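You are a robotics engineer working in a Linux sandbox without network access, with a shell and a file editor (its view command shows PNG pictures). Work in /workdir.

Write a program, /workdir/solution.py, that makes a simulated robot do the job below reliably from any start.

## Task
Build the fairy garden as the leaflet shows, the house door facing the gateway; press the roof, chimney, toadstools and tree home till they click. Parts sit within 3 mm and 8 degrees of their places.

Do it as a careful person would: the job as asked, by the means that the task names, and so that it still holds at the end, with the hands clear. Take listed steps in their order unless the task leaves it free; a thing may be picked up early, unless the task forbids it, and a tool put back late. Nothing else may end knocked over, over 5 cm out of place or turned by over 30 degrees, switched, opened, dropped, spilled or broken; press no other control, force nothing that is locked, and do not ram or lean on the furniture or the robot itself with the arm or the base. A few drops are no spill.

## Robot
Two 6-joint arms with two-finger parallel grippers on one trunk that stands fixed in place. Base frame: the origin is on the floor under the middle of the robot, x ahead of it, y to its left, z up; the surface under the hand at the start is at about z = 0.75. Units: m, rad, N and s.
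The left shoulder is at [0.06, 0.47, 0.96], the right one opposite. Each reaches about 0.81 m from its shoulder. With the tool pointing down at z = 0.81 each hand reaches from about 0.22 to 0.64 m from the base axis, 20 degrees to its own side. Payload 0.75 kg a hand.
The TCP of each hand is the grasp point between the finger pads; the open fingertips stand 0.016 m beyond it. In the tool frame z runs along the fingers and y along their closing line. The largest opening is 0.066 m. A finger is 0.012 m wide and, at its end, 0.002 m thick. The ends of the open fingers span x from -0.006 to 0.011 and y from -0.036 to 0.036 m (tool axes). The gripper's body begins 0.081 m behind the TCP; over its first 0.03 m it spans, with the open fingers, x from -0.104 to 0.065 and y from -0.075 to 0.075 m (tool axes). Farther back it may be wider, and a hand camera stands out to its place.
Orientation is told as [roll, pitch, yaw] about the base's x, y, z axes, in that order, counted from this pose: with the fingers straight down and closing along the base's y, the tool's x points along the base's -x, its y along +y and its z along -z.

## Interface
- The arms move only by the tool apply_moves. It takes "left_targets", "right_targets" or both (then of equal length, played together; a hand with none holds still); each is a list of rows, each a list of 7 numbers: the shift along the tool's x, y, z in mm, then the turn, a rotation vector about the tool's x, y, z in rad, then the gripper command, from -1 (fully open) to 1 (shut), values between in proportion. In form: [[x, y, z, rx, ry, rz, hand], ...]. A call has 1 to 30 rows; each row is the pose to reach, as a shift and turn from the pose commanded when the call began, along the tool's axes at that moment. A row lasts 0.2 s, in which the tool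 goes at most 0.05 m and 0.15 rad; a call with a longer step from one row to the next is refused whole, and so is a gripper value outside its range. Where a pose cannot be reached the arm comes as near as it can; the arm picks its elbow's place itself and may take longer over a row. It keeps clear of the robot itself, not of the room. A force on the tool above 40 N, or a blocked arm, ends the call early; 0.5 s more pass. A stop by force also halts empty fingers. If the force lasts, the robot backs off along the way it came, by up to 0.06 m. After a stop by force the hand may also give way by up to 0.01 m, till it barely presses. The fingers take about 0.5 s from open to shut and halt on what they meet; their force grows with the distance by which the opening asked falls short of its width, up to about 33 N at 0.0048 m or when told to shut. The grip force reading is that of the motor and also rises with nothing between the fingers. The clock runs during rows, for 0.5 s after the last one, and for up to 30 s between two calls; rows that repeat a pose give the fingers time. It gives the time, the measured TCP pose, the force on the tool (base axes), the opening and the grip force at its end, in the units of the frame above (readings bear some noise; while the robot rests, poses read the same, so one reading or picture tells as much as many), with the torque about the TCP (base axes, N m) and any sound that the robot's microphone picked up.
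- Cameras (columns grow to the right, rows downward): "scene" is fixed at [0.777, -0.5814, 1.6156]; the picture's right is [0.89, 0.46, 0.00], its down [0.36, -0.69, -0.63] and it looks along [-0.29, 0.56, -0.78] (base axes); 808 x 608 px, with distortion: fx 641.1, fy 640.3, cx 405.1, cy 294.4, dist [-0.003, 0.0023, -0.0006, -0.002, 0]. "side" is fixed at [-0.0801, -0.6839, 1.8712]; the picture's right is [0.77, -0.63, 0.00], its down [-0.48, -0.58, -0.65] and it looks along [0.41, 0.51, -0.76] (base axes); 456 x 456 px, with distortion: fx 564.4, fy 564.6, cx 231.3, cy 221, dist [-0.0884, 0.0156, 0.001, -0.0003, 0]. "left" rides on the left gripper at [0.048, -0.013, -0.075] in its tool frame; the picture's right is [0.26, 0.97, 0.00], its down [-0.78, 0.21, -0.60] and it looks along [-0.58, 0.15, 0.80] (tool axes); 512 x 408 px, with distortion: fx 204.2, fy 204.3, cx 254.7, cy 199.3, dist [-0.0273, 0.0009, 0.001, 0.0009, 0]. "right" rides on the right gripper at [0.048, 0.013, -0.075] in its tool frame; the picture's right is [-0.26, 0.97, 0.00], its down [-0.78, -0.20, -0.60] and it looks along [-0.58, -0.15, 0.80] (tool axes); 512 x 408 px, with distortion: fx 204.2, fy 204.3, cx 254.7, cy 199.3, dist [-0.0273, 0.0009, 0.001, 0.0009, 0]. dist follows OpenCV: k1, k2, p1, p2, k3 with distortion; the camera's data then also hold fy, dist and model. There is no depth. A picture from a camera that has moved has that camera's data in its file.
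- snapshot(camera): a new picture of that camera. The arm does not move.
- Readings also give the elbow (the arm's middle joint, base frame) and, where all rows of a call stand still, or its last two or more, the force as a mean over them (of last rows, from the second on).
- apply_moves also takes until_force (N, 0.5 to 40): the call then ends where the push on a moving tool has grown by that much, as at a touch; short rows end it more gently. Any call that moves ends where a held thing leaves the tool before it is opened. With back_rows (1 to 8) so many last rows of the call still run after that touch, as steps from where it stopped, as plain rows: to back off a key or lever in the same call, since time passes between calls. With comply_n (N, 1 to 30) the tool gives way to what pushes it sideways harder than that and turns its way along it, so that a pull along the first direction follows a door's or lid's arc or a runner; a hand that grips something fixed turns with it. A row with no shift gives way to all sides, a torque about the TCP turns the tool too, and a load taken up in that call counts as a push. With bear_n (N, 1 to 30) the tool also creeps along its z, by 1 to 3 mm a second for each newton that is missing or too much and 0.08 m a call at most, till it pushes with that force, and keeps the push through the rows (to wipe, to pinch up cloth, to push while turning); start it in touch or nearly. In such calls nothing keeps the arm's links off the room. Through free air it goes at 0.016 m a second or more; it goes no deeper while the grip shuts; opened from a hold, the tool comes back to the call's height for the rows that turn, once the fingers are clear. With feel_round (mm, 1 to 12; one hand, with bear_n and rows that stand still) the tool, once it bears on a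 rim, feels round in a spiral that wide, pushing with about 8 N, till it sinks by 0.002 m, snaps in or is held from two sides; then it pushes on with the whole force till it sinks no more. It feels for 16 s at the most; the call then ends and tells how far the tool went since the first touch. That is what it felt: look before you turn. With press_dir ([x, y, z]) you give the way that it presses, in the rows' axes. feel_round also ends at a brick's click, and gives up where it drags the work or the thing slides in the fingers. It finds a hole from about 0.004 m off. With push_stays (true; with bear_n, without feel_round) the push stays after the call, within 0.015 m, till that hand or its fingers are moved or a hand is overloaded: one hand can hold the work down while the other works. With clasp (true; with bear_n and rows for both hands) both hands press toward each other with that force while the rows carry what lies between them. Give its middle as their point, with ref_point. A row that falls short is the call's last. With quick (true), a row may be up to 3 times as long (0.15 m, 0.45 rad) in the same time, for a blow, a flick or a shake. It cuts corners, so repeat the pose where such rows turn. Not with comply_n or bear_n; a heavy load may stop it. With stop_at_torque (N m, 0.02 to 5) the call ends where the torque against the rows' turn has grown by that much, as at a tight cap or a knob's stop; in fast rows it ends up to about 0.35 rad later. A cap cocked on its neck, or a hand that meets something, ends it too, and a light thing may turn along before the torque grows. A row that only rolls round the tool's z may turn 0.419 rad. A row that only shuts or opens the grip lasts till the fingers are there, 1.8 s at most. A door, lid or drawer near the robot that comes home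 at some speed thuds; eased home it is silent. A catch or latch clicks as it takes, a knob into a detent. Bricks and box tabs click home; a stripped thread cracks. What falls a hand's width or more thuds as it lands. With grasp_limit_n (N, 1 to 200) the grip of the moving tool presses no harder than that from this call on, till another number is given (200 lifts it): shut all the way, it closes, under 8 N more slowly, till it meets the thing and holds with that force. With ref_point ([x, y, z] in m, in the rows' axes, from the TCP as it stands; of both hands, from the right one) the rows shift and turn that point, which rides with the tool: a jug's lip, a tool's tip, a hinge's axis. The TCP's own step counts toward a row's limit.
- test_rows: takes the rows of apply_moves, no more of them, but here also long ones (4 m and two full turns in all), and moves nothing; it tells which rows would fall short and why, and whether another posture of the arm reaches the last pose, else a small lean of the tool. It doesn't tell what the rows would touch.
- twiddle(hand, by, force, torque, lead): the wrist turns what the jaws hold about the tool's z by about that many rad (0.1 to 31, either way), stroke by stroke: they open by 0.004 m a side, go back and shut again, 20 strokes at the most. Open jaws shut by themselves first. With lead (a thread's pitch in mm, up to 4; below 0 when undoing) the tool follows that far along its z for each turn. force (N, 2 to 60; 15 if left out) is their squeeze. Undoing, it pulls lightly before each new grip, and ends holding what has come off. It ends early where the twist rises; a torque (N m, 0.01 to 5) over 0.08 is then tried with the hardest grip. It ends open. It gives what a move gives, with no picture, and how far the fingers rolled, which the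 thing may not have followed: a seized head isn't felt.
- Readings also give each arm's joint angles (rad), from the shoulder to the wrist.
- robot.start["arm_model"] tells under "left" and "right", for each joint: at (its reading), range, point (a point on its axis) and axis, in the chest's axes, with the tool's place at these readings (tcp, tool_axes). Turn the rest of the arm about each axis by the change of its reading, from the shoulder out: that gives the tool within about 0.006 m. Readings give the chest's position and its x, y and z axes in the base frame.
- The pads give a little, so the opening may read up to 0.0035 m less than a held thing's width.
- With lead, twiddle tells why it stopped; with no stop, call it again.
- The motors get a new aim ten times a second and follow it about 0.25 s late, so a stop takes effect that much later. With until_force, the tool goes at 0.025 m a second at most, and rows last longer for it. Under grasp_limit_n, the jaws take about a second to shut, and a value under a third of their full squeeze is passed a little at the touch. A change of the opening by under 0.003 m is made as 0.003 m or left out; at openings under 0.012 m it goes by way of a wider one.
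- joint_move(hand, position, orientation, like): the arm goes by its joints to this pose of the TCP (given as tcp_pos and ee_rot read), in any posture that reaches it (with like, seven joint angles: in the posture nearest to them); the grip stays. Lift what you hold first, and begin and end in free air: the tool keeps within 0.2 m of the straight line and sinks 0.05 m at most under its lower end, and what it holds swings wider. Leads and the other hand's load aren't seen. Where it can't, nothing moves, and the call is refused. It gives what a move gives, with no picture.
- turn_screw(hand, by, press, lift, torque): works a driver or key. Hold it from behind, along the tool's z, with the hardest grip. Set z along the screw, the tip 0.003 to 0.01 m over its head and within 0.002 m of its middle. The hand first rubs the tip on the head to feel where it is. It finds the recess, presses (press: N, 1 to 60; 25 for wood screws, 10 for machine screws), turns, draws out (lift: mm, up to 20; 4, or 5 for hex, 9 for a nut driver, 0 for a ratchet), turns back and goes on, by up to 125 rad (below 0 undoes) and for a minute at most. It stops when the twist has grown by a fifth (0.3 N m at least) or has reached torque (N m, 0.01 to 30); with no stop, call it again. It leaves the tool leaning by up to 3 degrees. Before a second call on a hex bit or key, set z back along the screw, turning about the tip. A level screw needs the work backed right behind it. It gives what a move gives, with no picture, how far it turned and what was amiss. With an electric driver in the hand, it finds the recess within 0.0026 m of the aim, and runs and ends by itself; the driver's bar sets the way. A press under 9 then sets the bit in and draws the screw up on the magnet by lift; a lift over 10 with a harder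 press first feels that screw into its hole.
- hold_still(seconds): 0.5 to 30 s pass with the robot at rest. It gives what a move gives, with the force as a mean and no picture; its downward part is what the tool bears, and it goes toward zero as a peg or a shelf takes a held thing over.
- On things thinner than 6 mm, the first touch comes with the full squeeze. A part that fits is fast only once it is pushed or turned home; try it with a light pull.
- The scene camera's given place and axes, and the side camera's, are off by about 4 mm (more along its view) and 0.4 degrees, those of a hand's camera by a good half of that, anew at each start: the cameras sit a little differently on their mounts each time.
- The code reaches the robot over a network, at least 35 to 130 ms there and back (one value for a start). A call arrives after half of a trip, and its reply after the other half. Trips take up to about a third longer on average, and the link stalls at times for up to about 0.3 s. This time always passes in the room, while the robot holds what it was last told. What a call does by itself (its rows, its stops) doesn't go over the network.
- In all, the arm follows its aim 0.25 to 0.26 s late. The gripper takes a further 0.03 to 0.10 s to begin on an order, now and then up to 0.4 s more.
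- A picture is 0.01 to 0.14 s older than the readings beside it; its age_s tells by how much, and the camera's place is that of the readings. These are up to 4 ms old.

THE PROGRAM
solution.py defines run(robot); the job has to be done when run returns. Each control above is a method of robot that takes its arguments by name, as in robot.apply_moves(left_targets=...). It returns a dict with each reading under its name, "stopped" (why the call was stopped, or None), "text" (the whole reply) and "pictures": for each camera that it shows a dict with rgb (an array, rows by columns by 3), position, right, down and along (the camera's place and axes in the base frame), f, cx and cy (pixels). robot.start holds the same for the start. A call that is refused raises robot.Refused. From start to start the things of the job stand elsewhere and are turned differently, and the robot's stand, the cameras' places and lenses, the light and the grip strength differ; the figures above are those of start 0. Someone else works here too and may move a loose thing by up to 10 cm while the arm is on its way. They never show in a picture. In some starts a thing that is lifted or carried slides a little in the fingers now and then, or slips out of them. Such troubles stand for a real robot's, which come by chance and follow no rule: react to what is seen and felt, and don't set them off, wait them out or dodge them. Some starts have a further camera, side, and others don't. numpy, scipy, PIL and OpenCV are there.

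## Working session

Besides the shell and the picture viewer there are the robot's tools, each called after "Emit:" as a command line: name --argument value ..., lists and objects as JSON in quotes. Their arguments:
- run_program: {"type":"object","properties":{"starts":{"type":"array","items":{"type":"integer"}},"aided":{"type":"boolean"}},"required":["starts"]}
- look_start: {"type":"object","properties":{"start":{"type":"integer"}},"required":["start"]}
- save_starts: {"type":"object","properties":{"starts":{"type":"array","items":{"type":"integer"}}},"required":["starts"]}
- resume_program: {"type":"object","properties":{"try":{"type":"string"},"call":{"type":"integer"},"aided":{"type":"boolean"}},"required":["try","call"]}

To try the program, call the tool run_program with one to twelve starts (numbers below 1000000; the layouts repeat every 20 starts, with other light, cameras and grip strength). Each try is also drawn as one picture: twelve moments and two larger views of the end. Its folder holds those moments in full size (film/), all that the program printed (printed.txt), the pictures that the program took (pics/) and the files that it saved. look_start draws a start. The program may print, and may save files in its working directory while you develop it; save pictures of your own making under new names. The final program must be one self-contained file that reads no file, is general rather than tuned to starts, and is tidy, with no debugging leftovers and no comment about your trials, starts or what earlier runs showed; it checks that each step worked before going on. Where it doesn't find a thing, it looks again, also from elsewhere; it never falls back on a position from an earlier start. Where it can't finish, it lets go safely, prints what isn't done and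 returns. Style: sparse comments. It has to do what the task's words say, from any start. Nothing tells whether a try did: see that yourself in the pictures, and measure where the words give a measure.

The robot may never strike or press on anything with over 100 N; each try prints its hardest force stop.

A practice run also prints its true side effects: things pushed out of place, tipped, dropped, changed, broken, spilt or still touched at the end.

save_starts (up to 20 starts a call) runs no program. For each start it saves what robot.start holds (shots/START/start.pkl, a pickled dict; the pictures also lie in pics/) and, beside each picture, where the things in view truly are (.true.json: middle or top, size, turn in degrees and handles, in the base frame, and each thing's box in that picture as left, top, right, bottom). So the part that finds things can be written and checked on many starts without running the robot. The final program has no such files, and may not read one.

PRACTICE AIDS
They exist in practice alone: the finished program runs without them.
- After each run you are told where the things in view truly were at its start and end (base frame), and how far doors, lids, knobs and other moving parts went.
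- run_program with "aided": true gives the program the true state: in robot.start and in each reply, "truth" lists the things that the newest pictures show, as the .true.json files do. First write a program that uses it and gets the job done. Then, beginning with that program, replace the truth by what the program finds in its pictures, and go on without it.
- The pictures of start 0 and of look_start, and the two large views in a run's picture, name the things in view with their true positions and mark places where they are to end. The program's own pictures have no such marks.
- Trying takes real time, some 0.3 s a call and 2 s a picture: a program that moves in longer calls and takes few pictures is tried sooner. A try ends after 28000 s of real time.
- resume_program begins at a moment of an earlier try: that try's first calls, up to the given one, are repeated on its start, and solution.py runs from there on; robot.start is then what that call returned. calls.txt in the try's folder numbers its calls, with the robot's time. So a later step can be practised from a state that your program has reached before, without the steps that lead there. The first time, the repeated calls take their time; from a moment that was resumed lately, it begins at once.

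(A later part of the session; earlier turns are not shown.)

```bash
cd /workdir; cat src/j_build.py
```

```text
# ---------------------------------------------------------------- building

BAY = np.array([0.365, 0.02, TABLE])
SPOTS = box(np.arange(0.27, 0.62, 0.03), np.arange(-0.33, 0.42, 0.03), [TABLE])
EASY = 5.0
SEARCH = level(np.vstack([np.zeros((3, 2)), polygon(1.2, 4), polygon(2.2, 6, phase=0.5)]), 0) * MM


def lane_gap(points, start, end):
    """How near the points come to the level line from start to end."""
    way = (end - start)[:2]
    offsets = (points - start)[:, :2]
    return norm(offsets - np.outer(np.clip(offsets @ way / max(way @ way, 1e-9), 0, 1), way)).min()


class Builder(Scout):
    def __init__(self, robot):
        super().__init__(robot)
        self.done = set()

    # ------------------------------------------------------------ planning

    def spots(self, part, room):
        """Poses in which the part could be laid down, on a few roomy spots."""
        rings = np.concatenate([lathe((part.shape.radius + extra, 0), sides=16) for extra in (-0.01, 0.01, 0.03, 0.05)])
        taken = (room.sunk(SPOTS[:, None] + rings)[..., 2] > 0).reshape(len(SPOTS), 4, -1).mean(2)
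        cost = taken @ (300, 100, 3, 2) + 3 * norm((SPOTS - BAY) * (1, 0.5, 0)) + norm(SPOTS - part.middle)
        rest = part.kind.rests[0]
        for _ in range(7):
            spot = SPOTS[cost.argmin()]
            if cost.min() < 6:
                yield from yawed(spot, rest, np.pi / 8, part.kind.period(rest) or 0.1)
            cost[norm(SPOTS - spot) < 0.08] = np.inf

    def plan(self, part, goal, reserved=()):
        """The part's next move: to its goal or, if that is awkward, to a spot on the table from where it is easier."""
        kind, room = part.kind, self.room(part)

        def costs(pose):
            return {hand: grasp_costs(hand, kind, pose, room) for hand in HANDS}

        def best(taking, leaving):
            return min((plain_move(hand, kind, taking[hand], leaving[hand]) for hand in HANDS), key=lambda move: move.cost)

        taking, leaving = costs(part.pose), costs(goal)
        move = best(taking, leaving)
        cost = np.inf if reserved else move.cost
        log("direct", part.name, move.hand, move.cost, *(f"{hand} {taking[hand].min():.1f} {leaving[hand].min():.1f}" for hand in HANDS))  # dev
        if cost > EASY:
            spots = list(self.spots(part, self.room(part, reserved=reserved)))
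            if min(each.min() for each in taking.values()) > BLOCKED:
                wedged = min((wedged_move(hand, kind, part.pose, taking[hand], room) for hand in HANDS), key=lambda move: move.cost)
                log("  wedged", wedged.hand, wedged.cost, gap(np.eye(4), wedged.slant) / MM, wedged.width, wedged.opening)  # dev
                if wedged.cost < min(each.min() for each in taking.values()):
                    cost, move, wedged.spots = 0, wedged, spots
            for pose in spots if cost else ():
                there = costs(pose)
                first = best(taking, there)
                total = first.cost + (0 if reserved else 2) + min(best(there, leaving).cost, BLOCKED / 2 if reserved else np.inf)
                if total < cost:
                    cost, move, first.spots = total, first, [pose]
            log("  via", move.hand, cost, move.cost, move.spots and move.spots[0][:3, 3] / MM)  # dev
        if move.cost > BLOCKED + 8 or reserved and not move.spots:
            raise Mishap(f"the {part.name} can't be gripped")
        return move

    def prepare(self, part, goal, reserved=()):
        if part.seat is None:
            self.survey()
        if part.seat is None:
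            raise Mishap(f"the {part.name} isn't to be seen")
        if part.base is None:
            self.study(self.arms["left" if part.middle[1] > 0 else "right"], part)
        return self.plan(part, goal, reserved)

    # ------------------------------------------------------------ taking and leaving

    def hover(self, arm, tool, width):
        """Goes to a pose short of the tool's, with the fingers as wide as there is room for."""
        room, best = self.room(), (np.inf, None, None)
        for back, up, opening in product((BACK, 0.06), (0, 0.015, 0.035), (OPEN, (OPEN + width) / 2, width)):
            pose = shifted(backed(tool, back), up * Z)
            near = np.clip(room.sunk(place(pose, skin(opening)))[:, 2].max() + 10, 0, None)
            cost = strain(solve(arm.hand, pose)) + 0.3 * near + 30 * (back + up + OPEN - opening)
            best = min(best, (cost, pose, opening), key=lambda option: option[0])
        if best[1] is None:
            raise Mishap("out of reach")
        self.park(self.other(arm))
        arm.open(best[2])
        self.travel(arm, solve(arm.hand, best[1]))

    def reach(self, arm, tool, opening):
        arm.fingers(opening)
        arm.go(backed(tool, 0.03), step=0.012, ease=(1,))
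        arm.go(backed(tool, 0.012), step=0.009, learn=1)
        arm.approach(np.eye(4), tool, tool[:3, 2])

    def pick(self, part, move):
        arm, opening = self.arms[move.hand], move.opening
        self.hover(arm, part.pose @ move.grasp @ move.slant, opening)
        view = self.look(arm)
        fit = self.refit(part, [view], (4, 4, 3), np.multiply(self.freedom(part), 0.6))
        if fit.score < 0.45:
            raise Mishap(f"the {part.name} has moved")
        seen = place(fit.pose, part.shape.middle)[0]
        shift, sight = part.middle - seen, seen - view.eye
        tool = shifted(fit.pose, shift) @ move.grasp
        # the apparent size tells the height less well than the arm does, save for a roof that may stand on its block
        trusted = shift[2] if part.kind is ROOF else np.clip(shift[2] / 2, -2.5 * MM, 2.5 * MM)
        arm.correct(frame(pos=shift - (shift[2] - trusted) * sight / sight[2]))
        self.reach(arm, tool @ move.slant, opening)
        off = gap(np.eye(4), inverse(tool) @ arm.pose)
        arm.fingers(0)
        log("pick", part.name, arm.hand, "tilt", np.degrees(np.arccos(-tool[2, 2])), "shift", shift / MM, "off", off / MM, "width", arm.width / MM, move.width / MM)  # dev
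        if abs(arm.width + 1.2 * MM - move.width) > 3.5 * MM:
            self.let_go(arm, opening)
            raise Mishap(f"the {part.name} isn't between the fingers")
        part.base = arm
        part.seat = part.gripped = inverse(move.grasp @ twisted(np.eye(4), off * (1, 0, 1, 0, 1, 0)))
        arm.go(shifted(arm.pose, 0.025 * Z), step=0.01)

    def let_go(self, arm, opening):
        arm.relax()
        arm.fingers(opening)
        arm.go(backed(arm.pose, BACK), step=0.012)

    def berth(self, part, poses):
        """The pose among these, or their like, in which the held part is best left; and the cost of that."""
        poses = np.reshape(poses, (-1, 1, 4, 4)) @ part.kind.turns[:None if part.kind.even else 1]
        costs = tool_costs(part.base.hand, poses @ inverse(part.seat), opening_for(part.base.width), self.room())
        return poses.reshape(-1, 4, 4)[costs.argmin()], costs.min()

    def put(self, part, spots=None):
        """Lays the held part down in one of these poses, or wherever there is room."""
        arm, spots = part.base, spots or list(self.spots(part, self.room()))
        pose, cost = self.berth(part, spots) if spots else (None, np.inf)
        if cost > BLOCKED + 8:
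            raise Mishap(f"there is no room to lay the {part.name} down")
        self.park(self.other(arm))
        self.travel(arm, solve(arm.hand, shifted(pose, 0.025 * Z) @ inverse(part.seat)))
        arm.go(shifted(pose, 0.008 * Z) @ inverse(part.seat), step=0.01, learn=1)
        arm.approach(part.seat, shifted(pose, -0.003 * Z))
        log("put", part.name, gap(pose, part.pose) / MM, arm.force)  # dev
        part.settle(grounded(part.shape, part.pose))
        self.let_go(arm, opening_for(arm.width + 2 * MM))

    # ------------------------------------------------------------ the saucer

    def fetch_saucer(self):
        """Pulls the saucer by its rim to where both hands reach all of it, after clearing its way."""
        start, best = self.saucer.pose[:3, 3], (np.inf, None, None)
        around = [thing for thing in self.known(self.saucer) if thing.base is None]
        outlines = [np.vstack([np.linspace(hull, np.roll(hull, 1, 0), 8).reshape(-1, 3) for hull in
                               [thing.corners[ConvexHull(thing.corners[:, :2]).vertices]]]) for thing in around]
        for spot in [start, *(BAY + shifts(0.075, 0.015) + 0.055 * X)]:
            blocking = [thing for thing, outline in zip(around, outlines)
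                        if lane_gap(outline, start, spot) < min(0.146, lane_gap(outline, start, start) - 0.002)]
            cost = (norm((spot - BAY) / 0.03) ** 2 + 3 * (spot is not start)
                    + sum(50 if thing.kind in (None, BLOCK) else 1.5 for thing in blocking))
            best = min(best, (cost, spot, blocking), key=lambda option: option[0])
        _, spot, blocking = best
        log("bay", start / MM, spot / MM, best[0], [thing.name for thing in blocking])  # dev
        if spot is not start:
            end = shifted(self.saucer.pose, spot - start)
            lane = [np.vstack([centre + lathe((0.145, 0.03)) for centre in (start, spot)])]
            for part in blocking:
                move = self.prepare(part, end @ frame(pos=0.03 * Z), lane)
                self.pick(part, move)
                self.put(part, move.spots)
            self.drag(end)
        self.circle_saucer()

    def drag(self, end):
        start, room, best = self.saucer.pose, self.room(self.saucer), (np.inf, None, None)
        way = unit(end[:3, 3] - start[:3, 3])
        for arm, side, tilt in product(self.arms.values(), (1, -1), np.arange(-0.6, 0.65, 0.1)):
            grasp = (inverse(start) @ pointing(start[:3, 3] + 0.1234 * way + 0.0325 * Z, heading(way) + side * np.pi / 2, tilt)
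                     @ frame(pos=(-PAD, 0, 0.002 - TIP)))
            tools = np.array([start, end]) @ grasp
            cost = np.sum(strain(solve(arm.hand, tools)) + room.crowding(tools, np.full(2, 0.022))) + 3 * tilt ** 2
            best = min(best, (cost, arm, grasp), key=lambda option: option[0])
        _, arm, grasp = best
        if arm is None:
            raise Mishap("the saucer is out of reach")
        self.hover(arm, start @ grasp, 0.022)
        self.locate(arm)
        self.reach(arm, start @ grasp, 0.022)
        arm.fingers(0)
        log("rim", arm.hand, best[0], arm.width / MM, gap(start @ grasp, arm.pose) / MM)  # dev
        try:
            for _ in range(2 if 2 * MM < arm.width < 10 * MM else 0):
                pull = np.clip(norm(gap(arm.pose, end @ grasp)[:2]) / MM, 0, 10)
                arm.go(end @ grasp, step=0.015, learn=0, forces=np.outer((0.5, 1), pull * way))
                log("  dragged", gap(end @ grasp, arm.pose) / MM, arm.force, arm.width / MM)  # dev
                self.saucer.settle(shifted(end, gap(end @ grasp, arm.pose)[:3] * (1, 1, 0)))
                if norm(gap(self.saucer.pose, end)[:2]) < 0.015:
                    break
        finally:
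            self.let_go(arm, 0.022)

    # ------------------------------------------------------------ fitting a part

    def sight(self, part, base, cameras):
        """Measures how the part sits in the fingers, and gives the true pose of its base."""
        arm, part.seat = part.base, part.gripped
        views = self.locate(*cameras)
        axes, slack = arm.pose[:3, :3], ((2, 0.7, 2), (0.7, 1.2 if part.kind.steady else 3, 0.7))
        fit = self.refit(part, views[:1], *slack, axes)
        if fit.score < 0.7 or fit.surprise > 4:
            wide = self.refit(part, views[:1], (5, 1, 6), (2, 12, 2), axes)
            log("  slid", fit.score, wide.score, gap(part.pose, wide.pose) @ np.kron(np.eye(2), axes) / MM)  # dev
            if wide.score > fit.score + 0.05:
                part.settle(wide.pose, arm)
                part.gripped = part.seat
        found = self.triangulate(views, {part: part.doubt(*slack, axes)})
        pose, score = found[part]
        log("  in hand", round(score, 2), gap(part.pose, pose) @ np.kron(np.eye(2), axes) / MM, gap(base.pose, found[base][0])[:3] / MM)  # dev
        if score < 0.45:
            raise Mishap(f"the {part.name} has slipped in the fingers")
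        part.settle(pose, arm)
        return found[base][0]

    def enter(self, part, base, seat, depth, cameras):
        """Tries gently for the hole, a little farther aside after each miss; gives how far the part is from home."""
        arm = part.base
        goal = self.sight(part, base, cameras) @ seat
        for aside in SEARCH:
            def over(height):
                return shifted(goal, aside + (depth + height * MM) * Z)

            for height in (22, 14):
                arm.go(over(height) @ inverse(part.seat), step=0.006, learn=1)
            arm.approach(part.seat, over(7))
            goal = self.sight(part, base, cameras) @ seat
            off = gap(over(7), part.pose)
            if norm(off[:2]) > 3.5 * MM or norm(off[3:]) > 0.05 or off[2] < -4 * MM:
                log("  again", off / MM)  # dev
                continue
            arm.approach(part.seat, over(1))
            log("  at", aside[:2] / MM, gap(over(0), part.pose) / MM, report(self, part))  # dev
            for steer in (0.4, 0, 0):
                arm.creep(part.seat, over(0), -Z, STEP, steer)
            left = gap(goal, part.pose)[2]
            log("  in", gap(goal, part.pose) / MM, arm.force)  # dev
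            if left < depth - 3 * MM or arm.clicked:
                return left
            arm.go(shifted(arm.pose, 0.012 * Z), step=0.006)
        raise Mishap(f"the {part.name} doesn't go in")

    def insert(self, part, base, seat, depth, clicks):
        arm, watcher = part.base, self.other(part.base)
        goal, cost = self.berth(part, base.pose @ seat)
        if cost > BLOCKED + 8:
            return self.put(part)
        seat, entry = inverse(base.pose) @ goal, shifted(goal, depth * Z)
        self.park(watcher)
        self.travel(arm, solve(arm.hand, shifted(entry, 0.018 * Z) @ inverse(part.seat)))
        points = place(entry, lathe((0.008, 0.003), (0.008, 0.012), (0.02, 0.003), sides=6))
        bearing = heading(points.mean(0) - arm.camera(arm.q)[:3, 3])
        cameras = [arm, watcher][:1 + self.vantage(watcher, points, 0.15, crosswise(bearing), [part, base])]
        arm.clicked = False
        left = self.enter(part, base, seat, depth, cameras)
        part.settle(base.pose @ seat, base)
        try:
            arm.press(range(8, 28, 3) if clicks else [4], max(left, 0) + 3 * MM)
        finally:
            part.clicked = arm.clicked
        self.let_go(arm, opening_for(arm.width + 2 * MM))
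        self.inspect(part, self.locate(*cameras))

    def inspect(self, part, views):
        """The fitted part's true pose, and how well it shows there."""
        pose, score = self.triangulate(views, {part: part.doubt((1, 1, 2), (1.5, 1.5, 2))})[part]
        log("  left", part.clicked, round(score, 2), gap(part.pose, pose) / MM, report(self, part))  # dev
        return pose, score

    def press_home(self, part):
        """Presses on the part's top with both fingertips."""
        corners, room = part.shape.corners, self.room(part)
        top = place(part.pose, corners[norm(corners[:, :2]) > 2.8 * MM, 2].max() * Z)[0]
        tools = pointing(top, *np.array(list(product(np.arange(24) * np.pi / 12, (-0.2, 0, 0.2)))).T) @ frame(pos=(-PAD, 0, -TIP))
        costs = np.array([tool_costs(hand, tools, 0.012, room) + 20 * (1 + tools[:, 2, 2]) for hand in HANDS])
        if costs.min() > BLOCKED:
            raise Mishap(f"the {part.name} can't be pressed")
        hand, best = np.unravel_index(costs.argmin(), costs.shape)
        arm = self.arms[HANDS[hand]]
        self.hover(arm, tools[best], 0.007)
        seen = place(self.inspect(part, self.locate(arm))[0] @ inverse(part.pose), top)[0]
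        self.reach(arm, shifted(tools[best], seen - top - MM * Z), 0.007)
        arm.clicked = False
        try:
            arm.press(range(8, 33, 4), 6 * MM)
        finally:
            part.clicked = arm.clicked
        self.let_go(arm, 0.007)

    def install(self, part, base, seat, depth, clicks):
        for _ in range(7):
            if isinstance(part.base, Arm):
                self.insert(part, base, seat, depth, clicks)
            elif part.base is not base:
                move = self.prepare(part, base.pose @ seat)
                self.pick(part, move)
                if move.spots:
                    self.put(part, move.spots)
            elif clicks and not part.clicked:
                self.press_home(part)
            else:
                return
        raise Mishap(f"the {part.name} can't be brought home")

    def recover(self):
        """Frees both hands after a mishap, and finds the saucer again if need be."""
        for arm in self.arms.values():
            arm.relax()
            held = [thing for thing in self.things if thing.base is arm]
            if held and arm.width < 2 * MM:
                held.pop().settle(None)
            if norm(arm.joints - PARKED[arm.hand]) > 0.2:
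                if not held:
                    arm.fingers(opening_for(arm.width))
                arm.follow(arm.between(arm.joints, raised(arm.hand, arm.joints, 0.03), 0.4))
        for arm in self.arms.values():
            self.park(arm)
        if self.astray:
            self.circle_saucer()
            self.astray = False

    def persist(self, action, *arguments, tries=3):
        for attempt in range(tries):
            try:
                if attempt:
                    self.recover()
                action(*arguments)
                return True
            except Mishap as mishap:
                log("MISHAP", mishap)  # dev
        return False

    def begin(self):
        for arm in self.arms.values():
            arm.swing(forward(arm.hand, PARKED[arm.hand]))
        return self.persist(self.survey) and self.persist(self.fetch_saucer)

    def build(self):
        for name, _, base, seat, depth, clicks in STEPS:
            if name not in self.done and (base == "saucer" or base in self.done):
                checkpoint(self, name)  # dev
                if self.persist(self.install, self.named[name], self.named[base], seat, depth * MM, clicks):
                    self.done.add(name)
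                else:
                    self.persist(self.recover)
        for arm in self.arms.values():
            self.park(arm)
```

```bash
cd /workdir; cat src/a_base.py src/e_arm.py src/f_room.py
```

```text
"""Builds the fairy garden: finds the parts, pulls the saucer within reach and fits them in the leaflet's order."""
from functools import cached_property
from itertools import product

import cv2
import numpy as np
from scipy.optimize import least_squares
from scipy.spatial import ConvexHull, cKDTree
from scipy.spatial.transform import Rotation

MM = 0.001
TABLE = 0.75
HANDS = ("left", "right")
X, Y, Z = np.eye(3)


# ---------------------------------------------------------------- poses

def frame(rot=None, pos=(0, 0, 0)):
    rot, pos = np.eye(3) if rot is None else rot, np.asarray(pos, float)
    out = np.zeros(np.broadcast_shapes(rot.shape[:-2], pos.shape[:-1]) + (4, 4))
    out[..., :3, :3], out[..., :3, 3], out[..., 3, 3] = rot, pos, 1
    return out


def about(axis, angle):
    cross = np.cross(np.eye(3), axis)
    angle = np.asarray(angle, float)[..., None, None]
    return np.eye(3) + np.sin(angle) * cross + (1 - np.cos(angle)) * (cross @ cross)


def turn(vector):
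    return Rotation.from_rotvec(vector).as_matrix()


def rotvec(rot):
    return Rotation.from_matrix(rot).as_rotvec()


def inverse(pose):
    rot = np.swapaxes(pose[..., :3, :3], -1, -2)
    return frame(rot, -(rot @ pose[..., :3, 3:])[..., 0])


def place(pose, points):
    return points @ np.swapaxes(pose[..., :3, :3], -1, -2) + pose[..., None, :3, 3]


def shifted(pose, by):
    return frame(pose[..., :3, :3], pose[..., :3, 3] + by)


def twisted(pose, twist):
    return frame(turn(twist[3:]) @ pose[:3, :3], pose[:3, 3] + twist[:3])


def gap(pose, other):
    return np.r_[other[:3, 3] - pose[:3, 3], rotvec(other[:3, :3] @ pose[:3, :3].T)]


def norm(vectors):
    return np.linalg.norm(vectors, axis=-1)


def unit(vectors):
    return vectors / np.maximum(norm(vectors), 1e-12)[..., None]


def heading(vector):
    return np.arctan2(vector[..., 1], vector[..., 0])


def wrap(angle):
    return (angle + np.pi) % (2 * np.pi) - np.pi


def spread(shift, turning, pivot=(0, 0, 0), axes=np.eye(3)):
    """Columns: the twists of one standard deviation along and about the axes, turning about the pivot."""
    shifts, turns = axes * shift, axes * turning
    return np.block([[shifts, np.cross(pivot, turns.T).T], [np.zeros((3, 3)), turns]])


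# ---------------------------------------------------------------- kinematics

UPPER, FORE, PALM, BEND = 0.30585, 0.3, 0.19974, 0.19595
SHOULDER = {"left": np.array([0.06, 0.47, 0.96]), "right": np.array([0.06, -0.47, 0.96])}
DOWN = np.diag([-1.0, 1, -1])
FLANGE = about(Y, np.pi / 2)


def links(hand, q):
    """Points on the six joint axes, those axes, and the tool's pose."""
    waist = about(Z, q[..., 0])
    elbow = SHOULDER[hand] + (waist @ about(Y, q[..., 1] + BEND))[..., 2] * UPPER
    fore = waist @ about(Y, q[..., 1] + q[..., 2] - np.pi / 2)
    wrist = elbow + fore[..., 0] * FORE
    rolled = fore @ about(X, q[..., 3])
    tool = rolled @ about(Y, q[..., 4]) @ about(X, q[..., 5]) @ FLANGE
    points = np.stack([SHOULDER[hand] + 0 * elbow] * 2 + [elbow] + [wrist] * 3, -2)
    axes = np.stack([waist[..., 2], waist[..., 1], waist[..., 1], fore[..., 0], rolled[..., 1], tool[..., 2]], -2)
    return points, axes, frame(tool, wrist + tool[..., 2] * PALM)


def forward(hand, q):
    return links(hand, q)[2]


def jacobian(hand, q):
    points, axes, tool = links(hand, q)
    return np.hstack([np.cross(axes, tool[:3, 3] - points), axes]).T


def solve(hand, pose):
    """Joint angles with the elbow up and the wrist unflipped; NaN out of reach."""
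    wrist = pose[..., :3, 3] - pose[..., :3, 2] * PALM - SHOULDER[hand]
    reach, waist = norm(wrist), heading(wrist)
    slope = np.arccos(wrist[..., 2] / reach)
    with np.errstate(invalid="ignore"):
        upper = slope - np.arccos((UPPER ** 2 + reach ** 2 - FORE ** 2) / (2 * UPPER * reach))
        fore = slope + np.arccos((FORE ** 2 + reach ** 2 - UPPER ** 2) / (2 * FORE * reach))
    rest = about(Y, np.pi / 2 - fore) @ about(Z, -waist) @ pose[..., :3, :3] @ FLANGE.T
    return np.stack([waist, upper - BEND, fore - upper + BEND, np.arctan2(rest[..., 1, 0], -rest[..., 2, 0]),
                     np.arccos(np.clip(rest[..., 0, 0], -1, 1)), np.arctan2(rest[..., 0, 1], rest[..., 0, 2])], -1)


def pointing(position, azimuth, tilt=0.0, roll=0.0):
    return frame(about(Z, azimuth) @ about(Y, -np.asarray(tilt)) @ DOWN @ about(Z, roll), position)


def weight_load(hand, q):
    """Gravity's torque on each joint, in units of its effect on the hand alone."""
    points, axes, tool = links(hand, q)
    palm = 0.9 * tool[..., :3, 2] - 0.15 * tool[..., :3, 0]
    fore = palm + 3.5 * axes[..., 3, :]
    whole = fore + 5.5 * unit(points[..., 2, :] - points[..., 1, :])
    return np.sum(np.cross(np.stack([palm, whole, fore, palm, palm, palm], -2), -Z) * axes, -1)


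# ---------------------------------------------------------------- arms

SAG = np.array([0, 2.7, 3.3, 12, 3, 0]) / 1000
PLAY = np.array([4.5, 11.5, 8, 3, 3, 3]) / 1000
STEP = 3 * MM
STIFFNESS = np.array([72, 230, 235, 37, 68, 11])
# one standard deviation of the joints' zero, their give under gravity, and the camera's mounting
FLAWS = np.r_[0.03, 0.01, 0.01, 0.05, 0.03, 0.05, 1e-5, 0.001, 0.001, 0.004, 0.004, 0.003, [0.002] * 3, [0.004] * 3]


class Mishap(Exception):
    """A step didn't go as planned."""


class Arm:
    """One arm: keeps track of the commanded pose, and makes up for the joints' zero, sag and friction."""

    def __init__(self, robot, hand):
        self.robot, self.hand = robot, hand
        self.flaws, self.bias, self.way, self.grip = np.zeros(len(FLAWS)), np.zeros(6), np.zeros(6), -1.0
        self.clicked = False
        self.note(robot.start)
        self.command = forward(hand, self.q)
        self.mount = inverse(self.command) @ camera_pose(robot.start["pictures"][hand])

    def note(self, reply):
        hand = self.hand
        self.clicked |= any(sound in str(reply.get("heard")) for sound in ("snap", "click"))
        q = np.delete(reply[hand + "_joint angles"], 2) * ((-1, 1, 1, -1, 1, -1) if hand == "left" else 1)
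        rot = Rotation.from_euler("xyz", reply[hand + "_ee_rot"]).as_matrix()
        weight = np.array([3.5] * 3 + [0.6] * 3)
        slope = jacobian(hand, q) * weight[:, None]
        off = gap(forward(hand, q), frame(rot @ DOWN, reply[hand + "_tcp_pos"])) * weight
        self.q = q + np.linalg.solve(slope.T @ slope + np.eye(6), slope.T @ off)
        self.width, self.force = reply[hand + "_width"], np.array(reply[hand + "_wrist_force"])

    def error(self, q, flaws=None):
        flaws, bias = (self.flaws, self.bias) if flaws is None else (flaws, 0)
        return bias + flaws[:6] + flaws[6:12] * weight_load(self.hand, q)

    def camera(self, q, flaws=None):
        mount = twisted(self.mount, (self.flaws if flaws is None else flaws)[12:])
        return forward(self.hand, q + self.error(q, flaws)) @ mount

    def correct(self, change):
        """Takes note that, about here, the tool truly is at change @ pose."""
        slope = jacobian(self.hand, self.joints)
        self.bias = self.bias + np.linalg.solve(slope, gap(self.pose, change @ self.pose))

    @property
    def joints(self):
        return self.q + self.error(self.q)

    @property
    def pose(self):
        return forward(self.hand, self.joints)

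    def send(self, poses, **options):
        """Commands these poses, with more rows between those that lie too far apart."""
        if not np.all(np.isfinite(poses)):
            raise Mishap("out of reach")
        rows = []
        for before, pose in zip([self.command, *poses], poses):
            change = gap(before, pose)
            count = int(max(norm(change[:3]) / 0.048, norm(change[3:]) / 0.145)) + 1
            rows += [twisted(before, change * (k + 1) / count) for k in range(count)]
        for batch in (np.array(rows[k:k + 30]) for k in range(0, len(rows), 30)):
            steps = inverse(self.command) @ batch
            targets = np.column_stack([steps[:, :3, 3] / MM, rotvec(steps[:, :3, :3]), np.full(len(steps), self.grip)])
            try:
                reply = self.robot.apply_moves(**{self.hand + "_targets": targets.tolist()}, **options)
            except self.robot.Refused as refusal:
                raise Mishap(str(refusal)) from refusal
            self.note(reply)
            self.command = batch[-1]
            if reply["stopped"] or "out of reach" in reply["text"]:
                self.way = np.zeros(6)
                self.command = self.order(self.q)
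                raise Mishap(reply["stopped"] or "a move fell short")

    def order(self, q):
        return forward(self.hand, q - SAG * weight_load(self.hand, q) + PLAY * self.way)

    def follow(self, path, learn=0.6, ease=(0.5, 0.8, 0.94, 1), forces=np.zeros((1, 3))):
        """Moves through these true joint angles, leaning on with the forces, which are spread over the rows.

        In free air, learn tells how far the result corrects the command."""
        if not np.all(np.isfinite(path)):
            raise Mishap("out of reach")
        goals = np.vstack([self.q, path - self.error(path - self.error(path))])
        goals = np.vstack([goals[:-1], goals[-2] + np.outer(ease, goals[-1] - goals[-2])])
        give, poses = forces @ jacobian(self.hand, self.q)[:3] / STIFFNESS, []
        for k, (before, goal) in enumerate(zip(goals, goals[1:])):
            self.way = np.clip(self.way + (goal - before) / 0.0005, -1, 1)
            poses.append(self.order(goal + give[min(k, len(give) - 1)]))
        self.send(poses)
        self.command = twisted(self.command, learn * gap(self.command, self.order(self.q)))

    def relax(self):
        """Stays put, and no longer leans on anything."""
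        self.way = np.zeros(6)
        self.send([self.order(self.q)])

    def between(self, start, end, speed=1.0):
        """Joint angles at an even pace from start to end."""
        if not np.all(np.isfinite(end)):
            raise Mishap("out of reach")
        ends = forward(self.hand, start + np.linspace(0, 1, 9)[:, None] * (end - start))
        steps = np.array([gap(a, b) for a, b in zip(ends, ends[1:])])
        count = int(8 * max(norm(steps[:, :3]).max() / 0.036, norm(steps[:, 3:]).max() / 0.115) / speed) + 1
        return start + np.arange(1, count + 1)[:, None] / count * (end - start)

    def line(self, start, end, step=0.025):
        change = gap(start, end)
        count = int(max(norm(change[:3]) / step, norm(change[3:]) / 0.1)) + 1
        return solve(self.hand, np.array([twisted(start, change * (k + 1) / count) for k in range(count)]))

    def go(self, pose, step=0.025, **options):
        self.follow(self.line(self.pose, pose, step), **options)

    def swing(self, pose):
        self.follow(self.between(self.joints, solve(self.hand, pose)))

    def creep(self, held, goal, way, step, steer=0.7):
        """One short step along the way; the wrist, which has little friction, steers the held frame toward the goal."""
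        pose = self.pose
        now, wrist = (pose @ held)[:3, 3], place(pose, -PALM * Z)[0]
        off, lever = goal[:3, 3] - now, now - wrist
        swing = steer * np.cross(lever, off - way * (off @ lever) / (way @ lever)) / (lever @ lever)
        change = np.linalg.solve(jacobian(self.hand, self.joints), np.r_[way * step + np.cross(swing, pose[:3, 3] - wrist), swing])
        orders = solve(self.hand, self.command) + change
        orders[0] = self.q[0] + change[0] + PLAY[0] * np.clip(change[0] / 0.001, -1, 1)
        self.send([forward(self.hand, orders)])

    def approach(self, held, goal, way=-Z):
        """Creeps along the way till the held frame is at the goal."""
        def left():
            return (goal - self.pose @ held)[:3, 3] @ way

        count = max(1, round(left() / STEP))
        for k in range(count):
            self.creep(held, goal, way, min(left() / (count - k), 1.4 * STEP), 0.5 if k else 0.8)

    def press(self, forces, most):
        """Presses down harder and harder, till a click is heard or the hand has sunk by most."""
        start = self.pose[2, 3]
        for force in forces:
            if self.clicked or start - self.pose[2, 3] > most:
                break
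            self.follow(self.joints[None], learn=0, ease=(1, 1, 1), forces=np.outer((0.85, 1), -force * Z))
            log("  press", force, (start - self.pose[2, 3]) / MM, self.force, self.clicked)  # dev
        self.relax()

    def open(self, width):
        """Sets the opening that the next moves carry."""
        self.grip = float(np.clip(1 - 2 * width / OPEN, -1, 1))

    def fingers(self, width):
        self.open(width)
        self.send([self.command])

    def screens(self):
        pose = self.pose
        return [(FINGER, pose @ frame(np.diag([1.0, side, 1]), side * self.width / 2 * Y)) for side in (1, -1)] + [(BODY, pose)]


def camera_spread(view, pose, shift, turning):
    """A thing's apparent motion when the camera is that far off."""
    return spread(shift, turning, view.pose[:3, 3] - pose[:3, 3])


def calibrate(arms, sightings, marks):
    """Fits both arms' flaws and the landmarks' poses to sightings (hand, readings, landmark, camera in its frame, weight)."""
    count = len(FLAWS)

    def unpack(x):
        moves = x[2 * count:].reshape(-1, 3) * (0.01, 0.01, 0.05)
        return x[:2 * count].reshape(2, count) * FLAWS, np.array(
            [twisted(pose, np.r_[dx, dy, 0, 0, 0, yaw]) for pose, (dx, dy, yaw) in zip(marks, moves)])

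    groups = [[np.array(column) for column in zip(*(s[1:] for s in sightings if s[0] == hand))] for hand in HANDS]

    def misfit(x):
        flaws, poses = unpack(x)
        out = [x]
        for hand, flaw, group in zip(HANDS, flaws, groups):
            if group:
                q, mark, seen, weight = group
                off = seen @ inverse(arms[hand].camera(q, flaw)) @ poses[mark]
                out.append(np.einsum("nij,nj->ni", weight, np.c_[off[:, :3, 3], rotvec(off[:, :3, :3])]).ravel())
        return np.concatenate(out)

    start = np.concatenate([arms[hand].flaws / FLAWS for hand in HANDS] + [np.zeros(3 * len(marks))])
    result = least_squares(misfit, start, loss="soft_l1", f_scale=3, max_nfev=8)
    flaws, poses = unpack(result.x)
    for hand, flaw in zip(HANDS, flaws):
        arms[hand].flaws = flaw
    return list(poses)


def sighting_weight(view, fit):
    """Turns a landmark's misfit, in its own frame, into standard deviations."""
    slack = camera_spread(view, fit.pose, 0.0002, 0.001)
    info = fit.info + np.diag([1e2] * 3 + [1.0] * 3)
    return np.linalg.cholesky(np.linalg.inv(np.linalg.inv(info) + slack @ slack.T)).T @ np.kron(np.eye(2), fit.pose[:3, :3])


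# ---------------------------------------------------------------- planning

ORIGIN, CELLS, MARGINS = np.array([0.0, -0.85]), (1000, 1600), np.array([1, 4, 9])
FURNITURE = [box((0, 0.21), (-0.85, 0.75), [TABLE + 0.03]), box((0, 1), (0.6, 0.75), [2]), box((0.88, 1), (-0.85, 0.75), [2])]
# joint, sign, where it begins to be awkward, where it gives out
JOINT_LIMITS = np.array([(1, 1, 1.0, 1.17), (2, -1, -1.0, -0.52), (2, 1, 2.4, 2.75), (3, 1, 1.2, 2.4), (3, -1, 1.2, 2.4),
                         (4, -1, -0.75, -0.3), (4, 1, 1.95, 2.14), (5, 1, 1.7, 2.9), (5, -1, 1.7, 2.9)])
BLOCKED, BACK = 20.0, 0.04
PARKED = {hand: solve(hand, pointing([0.3, side * 0.36, 0.98], -side * 0.4, 0.1)) for hand, side in zip(HANDS, (1, -1))}


def strain(q):
    """How awkward a posture is, by the joints' limits and the wrist's nearness to the trunk; infinite where it can't be had."""
    joint, sign, soft, hard = JOINT_LIMITS.T
    reach = UPPER * np.sin(q[..., 1:2] + BEND) + FORE * np.sin(q[..., 1:2] + q[..., 2:3])
    trunk = np.hypot(SHOULDER["left"][0] + reach * np.cos(q[..., :1]), SHOULDER["left"][1] - reach * np.sin(np.abs(q[..., :1])))
    share = np.concatenate([(q[..., joint.astype(int)] * sign - soft) / (hard - soft), (0.19 - trunk) / 0.055], -1)
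    share = np.nan_to_num(share, nan=2)
    return np.sum(np.where(share < 1, np.maximum(share, 0) ** 2, np.inf), -1)


def bulk(hand, q, opening, load=np.zeros((0, 3)), every=1):
    """Points over the forearm, the gripper and its load."""
    points, _, tool = links(hand, q)
    spine = points[..., 2:3, :] + np.linspace(0, 1, 8)[:, None] * (points[..., 3:4, :] - points[..., 2:3, :])
    return np.concatenate([place(tool, np.vstack([skin(opening)[::every], load])),
                           *(spine + 0.033 * way for way in (X, -X, Y, -Y, -Z))], -2)


class Room:
    """Height maps in mm of convex solids, widened by each of the margins."""

    def __init__(self, solids):
        maps = [np.zeros(CELLS, np.uint8) for _ in MARGINS]
        for solid in sorted([*solids, *FURNITURE], key=lambda points: points[:, 2].max()):
            hull = cv2.convexHull(np.round((solid[:, :2] - ORIGIN) / MM).astype(np.int32)[:, ::-1].copy())
            top = int(np.clip(round((solid[:, 2].max() - TABLE) / MM), 0, 255))
            for heights, margin in zip(maps, MARGINS):
                cv2.fillConvexPoly(heights, hull, top)
                cv2.polylines(heights, [hull], True, top, int(2 * margin))
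        self.maps = cv2.merge(maps)

    def sunk(self, points):
        """How many mm the points lie under the surface, for each margin."""
        row, column = (np.clip((points[..., k] - ORIGIN[k]) / MM + 0.5, 0, CELLS[k] - 1).astype(int) for k in range(2))
        return self.maps[row, column] - ((points[..., 2:] - TABLE) / MM).astype(np.float32)

    def crowding(self, tools, openings):
        care = np.clip(-SKIN[:, 2:] / 0.04, 0, 1) * MARGINS
        sunk = self.sunk(place(tools, skin(openings))) + care.astype(np.float32)
        tight, near, far = sunk.max(-2).T
        blocked = BLOCKED + tight + 0.2 * np.sum(sunk[..., 0] > 1, -1)
        return np.where(tight > 1, blocked, 0) + np.clip(near / 4, 0, 1) + 0.4 * np.clip(far / 4, 0, 1)


def opening_for(width):
    return np.minimum(width + 13 * MM, OPEN)


def backed(tools, by):
    return tools @ frame(pos=-by * Z)


def tool_costs(hand, tools, openings, room):
    """For each of the tool's poses, the cost of coming along the fingers and leaving upward, or the reverse."""
    costs = np.full(tools.shape[:-2], np.inf)
    upright = (np.abs(tools[..., 2, 1]) < 0.3) & (tools[..., 2, 2] < -0.4)
    tools, openings = tools[upright], np.broadcast_to(openings, costs.shape)[upright]
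    cost = np.max([strain(solve(hand, spot)) for spot in (tools, backed(tools, BACK), shifted(tools, 0.025 * Z))], 0)
    cost += 0.8 * np.arccos(np.clip(-tools[:, 2, 2], -1, 1)) ** 2 + 4 * np.abs(tools[:, 2, 1])
    able = np.flatnonzero(cost < np.inf)
    for chunk in np.array_split(able, len(able) // 200 + 1) if len(able) else ():
        cost[chunk] += room.crowding(tools[chunk], openings[chunk])
    costs[upright] = cost
    return costs


def grasp_costs(hand, kind, pose, room):
    grasps, widths, shallow = kind.grasps
    return tool_costs(hand, pose @ grasps, opening_for(widths), room) + shallow / 2


class Move:
    """A hand's grasp of a part; the tool comes to it off by the slant. Without a spot, the part goes to its place."""

    def __init__(self, cost, hand, grasp, width, opening, slant=np.eye(4), spots=None):
        self.cost, self.hand, self.grasp, self.width = cost, hand, grasp, width
        self.opening, self.slant, self.spots = opening, slant, spots


def plain_move(hand, kind, taking, leaving):
    """The best grasp, given the grasps' costs where the part is taken and where it is left."""
    total = taking + (leaving.min(0) if kind.even else leaving)
    turn_index, variant = np.unravel_index(total.argmin(), total.shape)
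    grasps, widths, _ = kind.grasps
    return Move(total.min(), hand, grasps[turn_index, variant], widths[variant], opening_for(widths[variant]))


def wedged_move(hand, kind, pose, taking, room):
    """For a part that lies hard against something: searches round the plain grasps, with less opening."""
    random, count = np.random.default_rng(0), 1500
    grasps, widths, _ = kind.grasps
    options = np.argwhere(taking <= min(np.sort(taking, None)[:400].max(), 1e6))
    if not len(options):
        return Move(np.inf, hand, None, None, None)
    options, knobs = options[random.integers(len(options), size=count)], np.zeros((count, 7))
    for scatter in (0.8, 0.4, 0.25, 0.15):
        knobs = np.clip(knobs + scatter * random.normal(size=knobs.shape), -1, 1)
        plain, width = grasps[tuple(options.T)], widths[options[:, 1]]
        opening = np.minimum(width + (9 + 4 * knobs[:, 6]) * MM, OPEN)
        shift = np.c_[3.5 * MM * knobs[:, 0], ((opening - width) / 2 - 1.5 * MM) * knobs[:, 1], MM * (knobs[:, 2] - 1)]
        slant = frame(turn(0.14 * knobs[:, 3:6]), shift + 0.011 * Z) @ frame(pos=-0.011 * Z)
        costs = tool_costs(hand, pose @ plain @ slant, opening, room) + 0.3 * np.sum(knobs[:, :6] ** 2, 1) - 0.3 * knobs[:, 6]
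        best = np.argsort(costs)[np.arange(count) % 20]
        options, knobs = options[best], knobs[best]
    return Move(costs[best[0]], hand, plain[best[0]], width[best[0]], opening[best[0]], slant[best[0]])


def raised(hand, q, by):
    """The tool that much higher, leaning outward as far as the reach demands."""
    _, axes, tool = links(hand, q)
    options = solve(hand, frame(about(axes[1], -np.arange(0, 0.7, 0.07)) @ tool[:3, :3], tool[:3, 3] + by * Z))
    able = options[strain(options) < max(1.5, strain(q) + 0.1)]
    return able[0] if len(able) else q - by / 0.5 * np.eye(6)[1]


def route(arm, goal, room, neighbour, load):
    """Joint angles that lead up, across and down to the goal, as low as keeps clear of the room and the other arm.

    The risk, which comes first, sums by how many mm the margins are infringed along the way."""
    hand, best = arm.hand, (np.inf, None, None)
    ends, outward = np.array([arm.joints, goal]), np.eye(6)[0] * (0.3 if hand == "left" else -0.3)
    lowest = bulk(hand, ends, arm.width, load)[..., 2].min(-1) - TABLE
    for detour, height in product(range(4), (0, 0.05, 0.075, 0.1, 0.13, 0.17, 0.22)):
        up, down = (raised(hand, q, height - low) if height > low + 0.005 else q for q, low in zip(ends, lowest))
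        stops = [ends[0], up, *([], [down + outward], [up + outward], [PARKED[hand]])[detour], down, goal]
        legs, risk = [], 0.0
        for k, (start, end) in enumerate(zip(stops, stops[1:])):
            if norm(end - start) > 1e-6:
                legs.append(arm.between(start, end))
                points = bulk(hand, np.linspace(start, end, 2 * len(legs[-1]) + 1)[1:], arm.width, load, 2)
                sunk = room.sunk(points).max(1)
                risk += np.clip(sunk[:, 2] + 15 if 0 < k < len(stops) - 2 else sunk[:, 0], 0, 20).sum()
                near = np.maximum(0.028 - neighbour.query(points[:, ::3], distance_upper_bound=0.028)[0].min(1), 0)
                risk += np.sum((near / 0.003) ** 2)
        path = np.vstack(legs or [goal])
        best = min(best, (risk + 0.3 * len(path), risk, path), key=lambda option: option[0])
        if risk == 0:
            break
    return best[1:]
```

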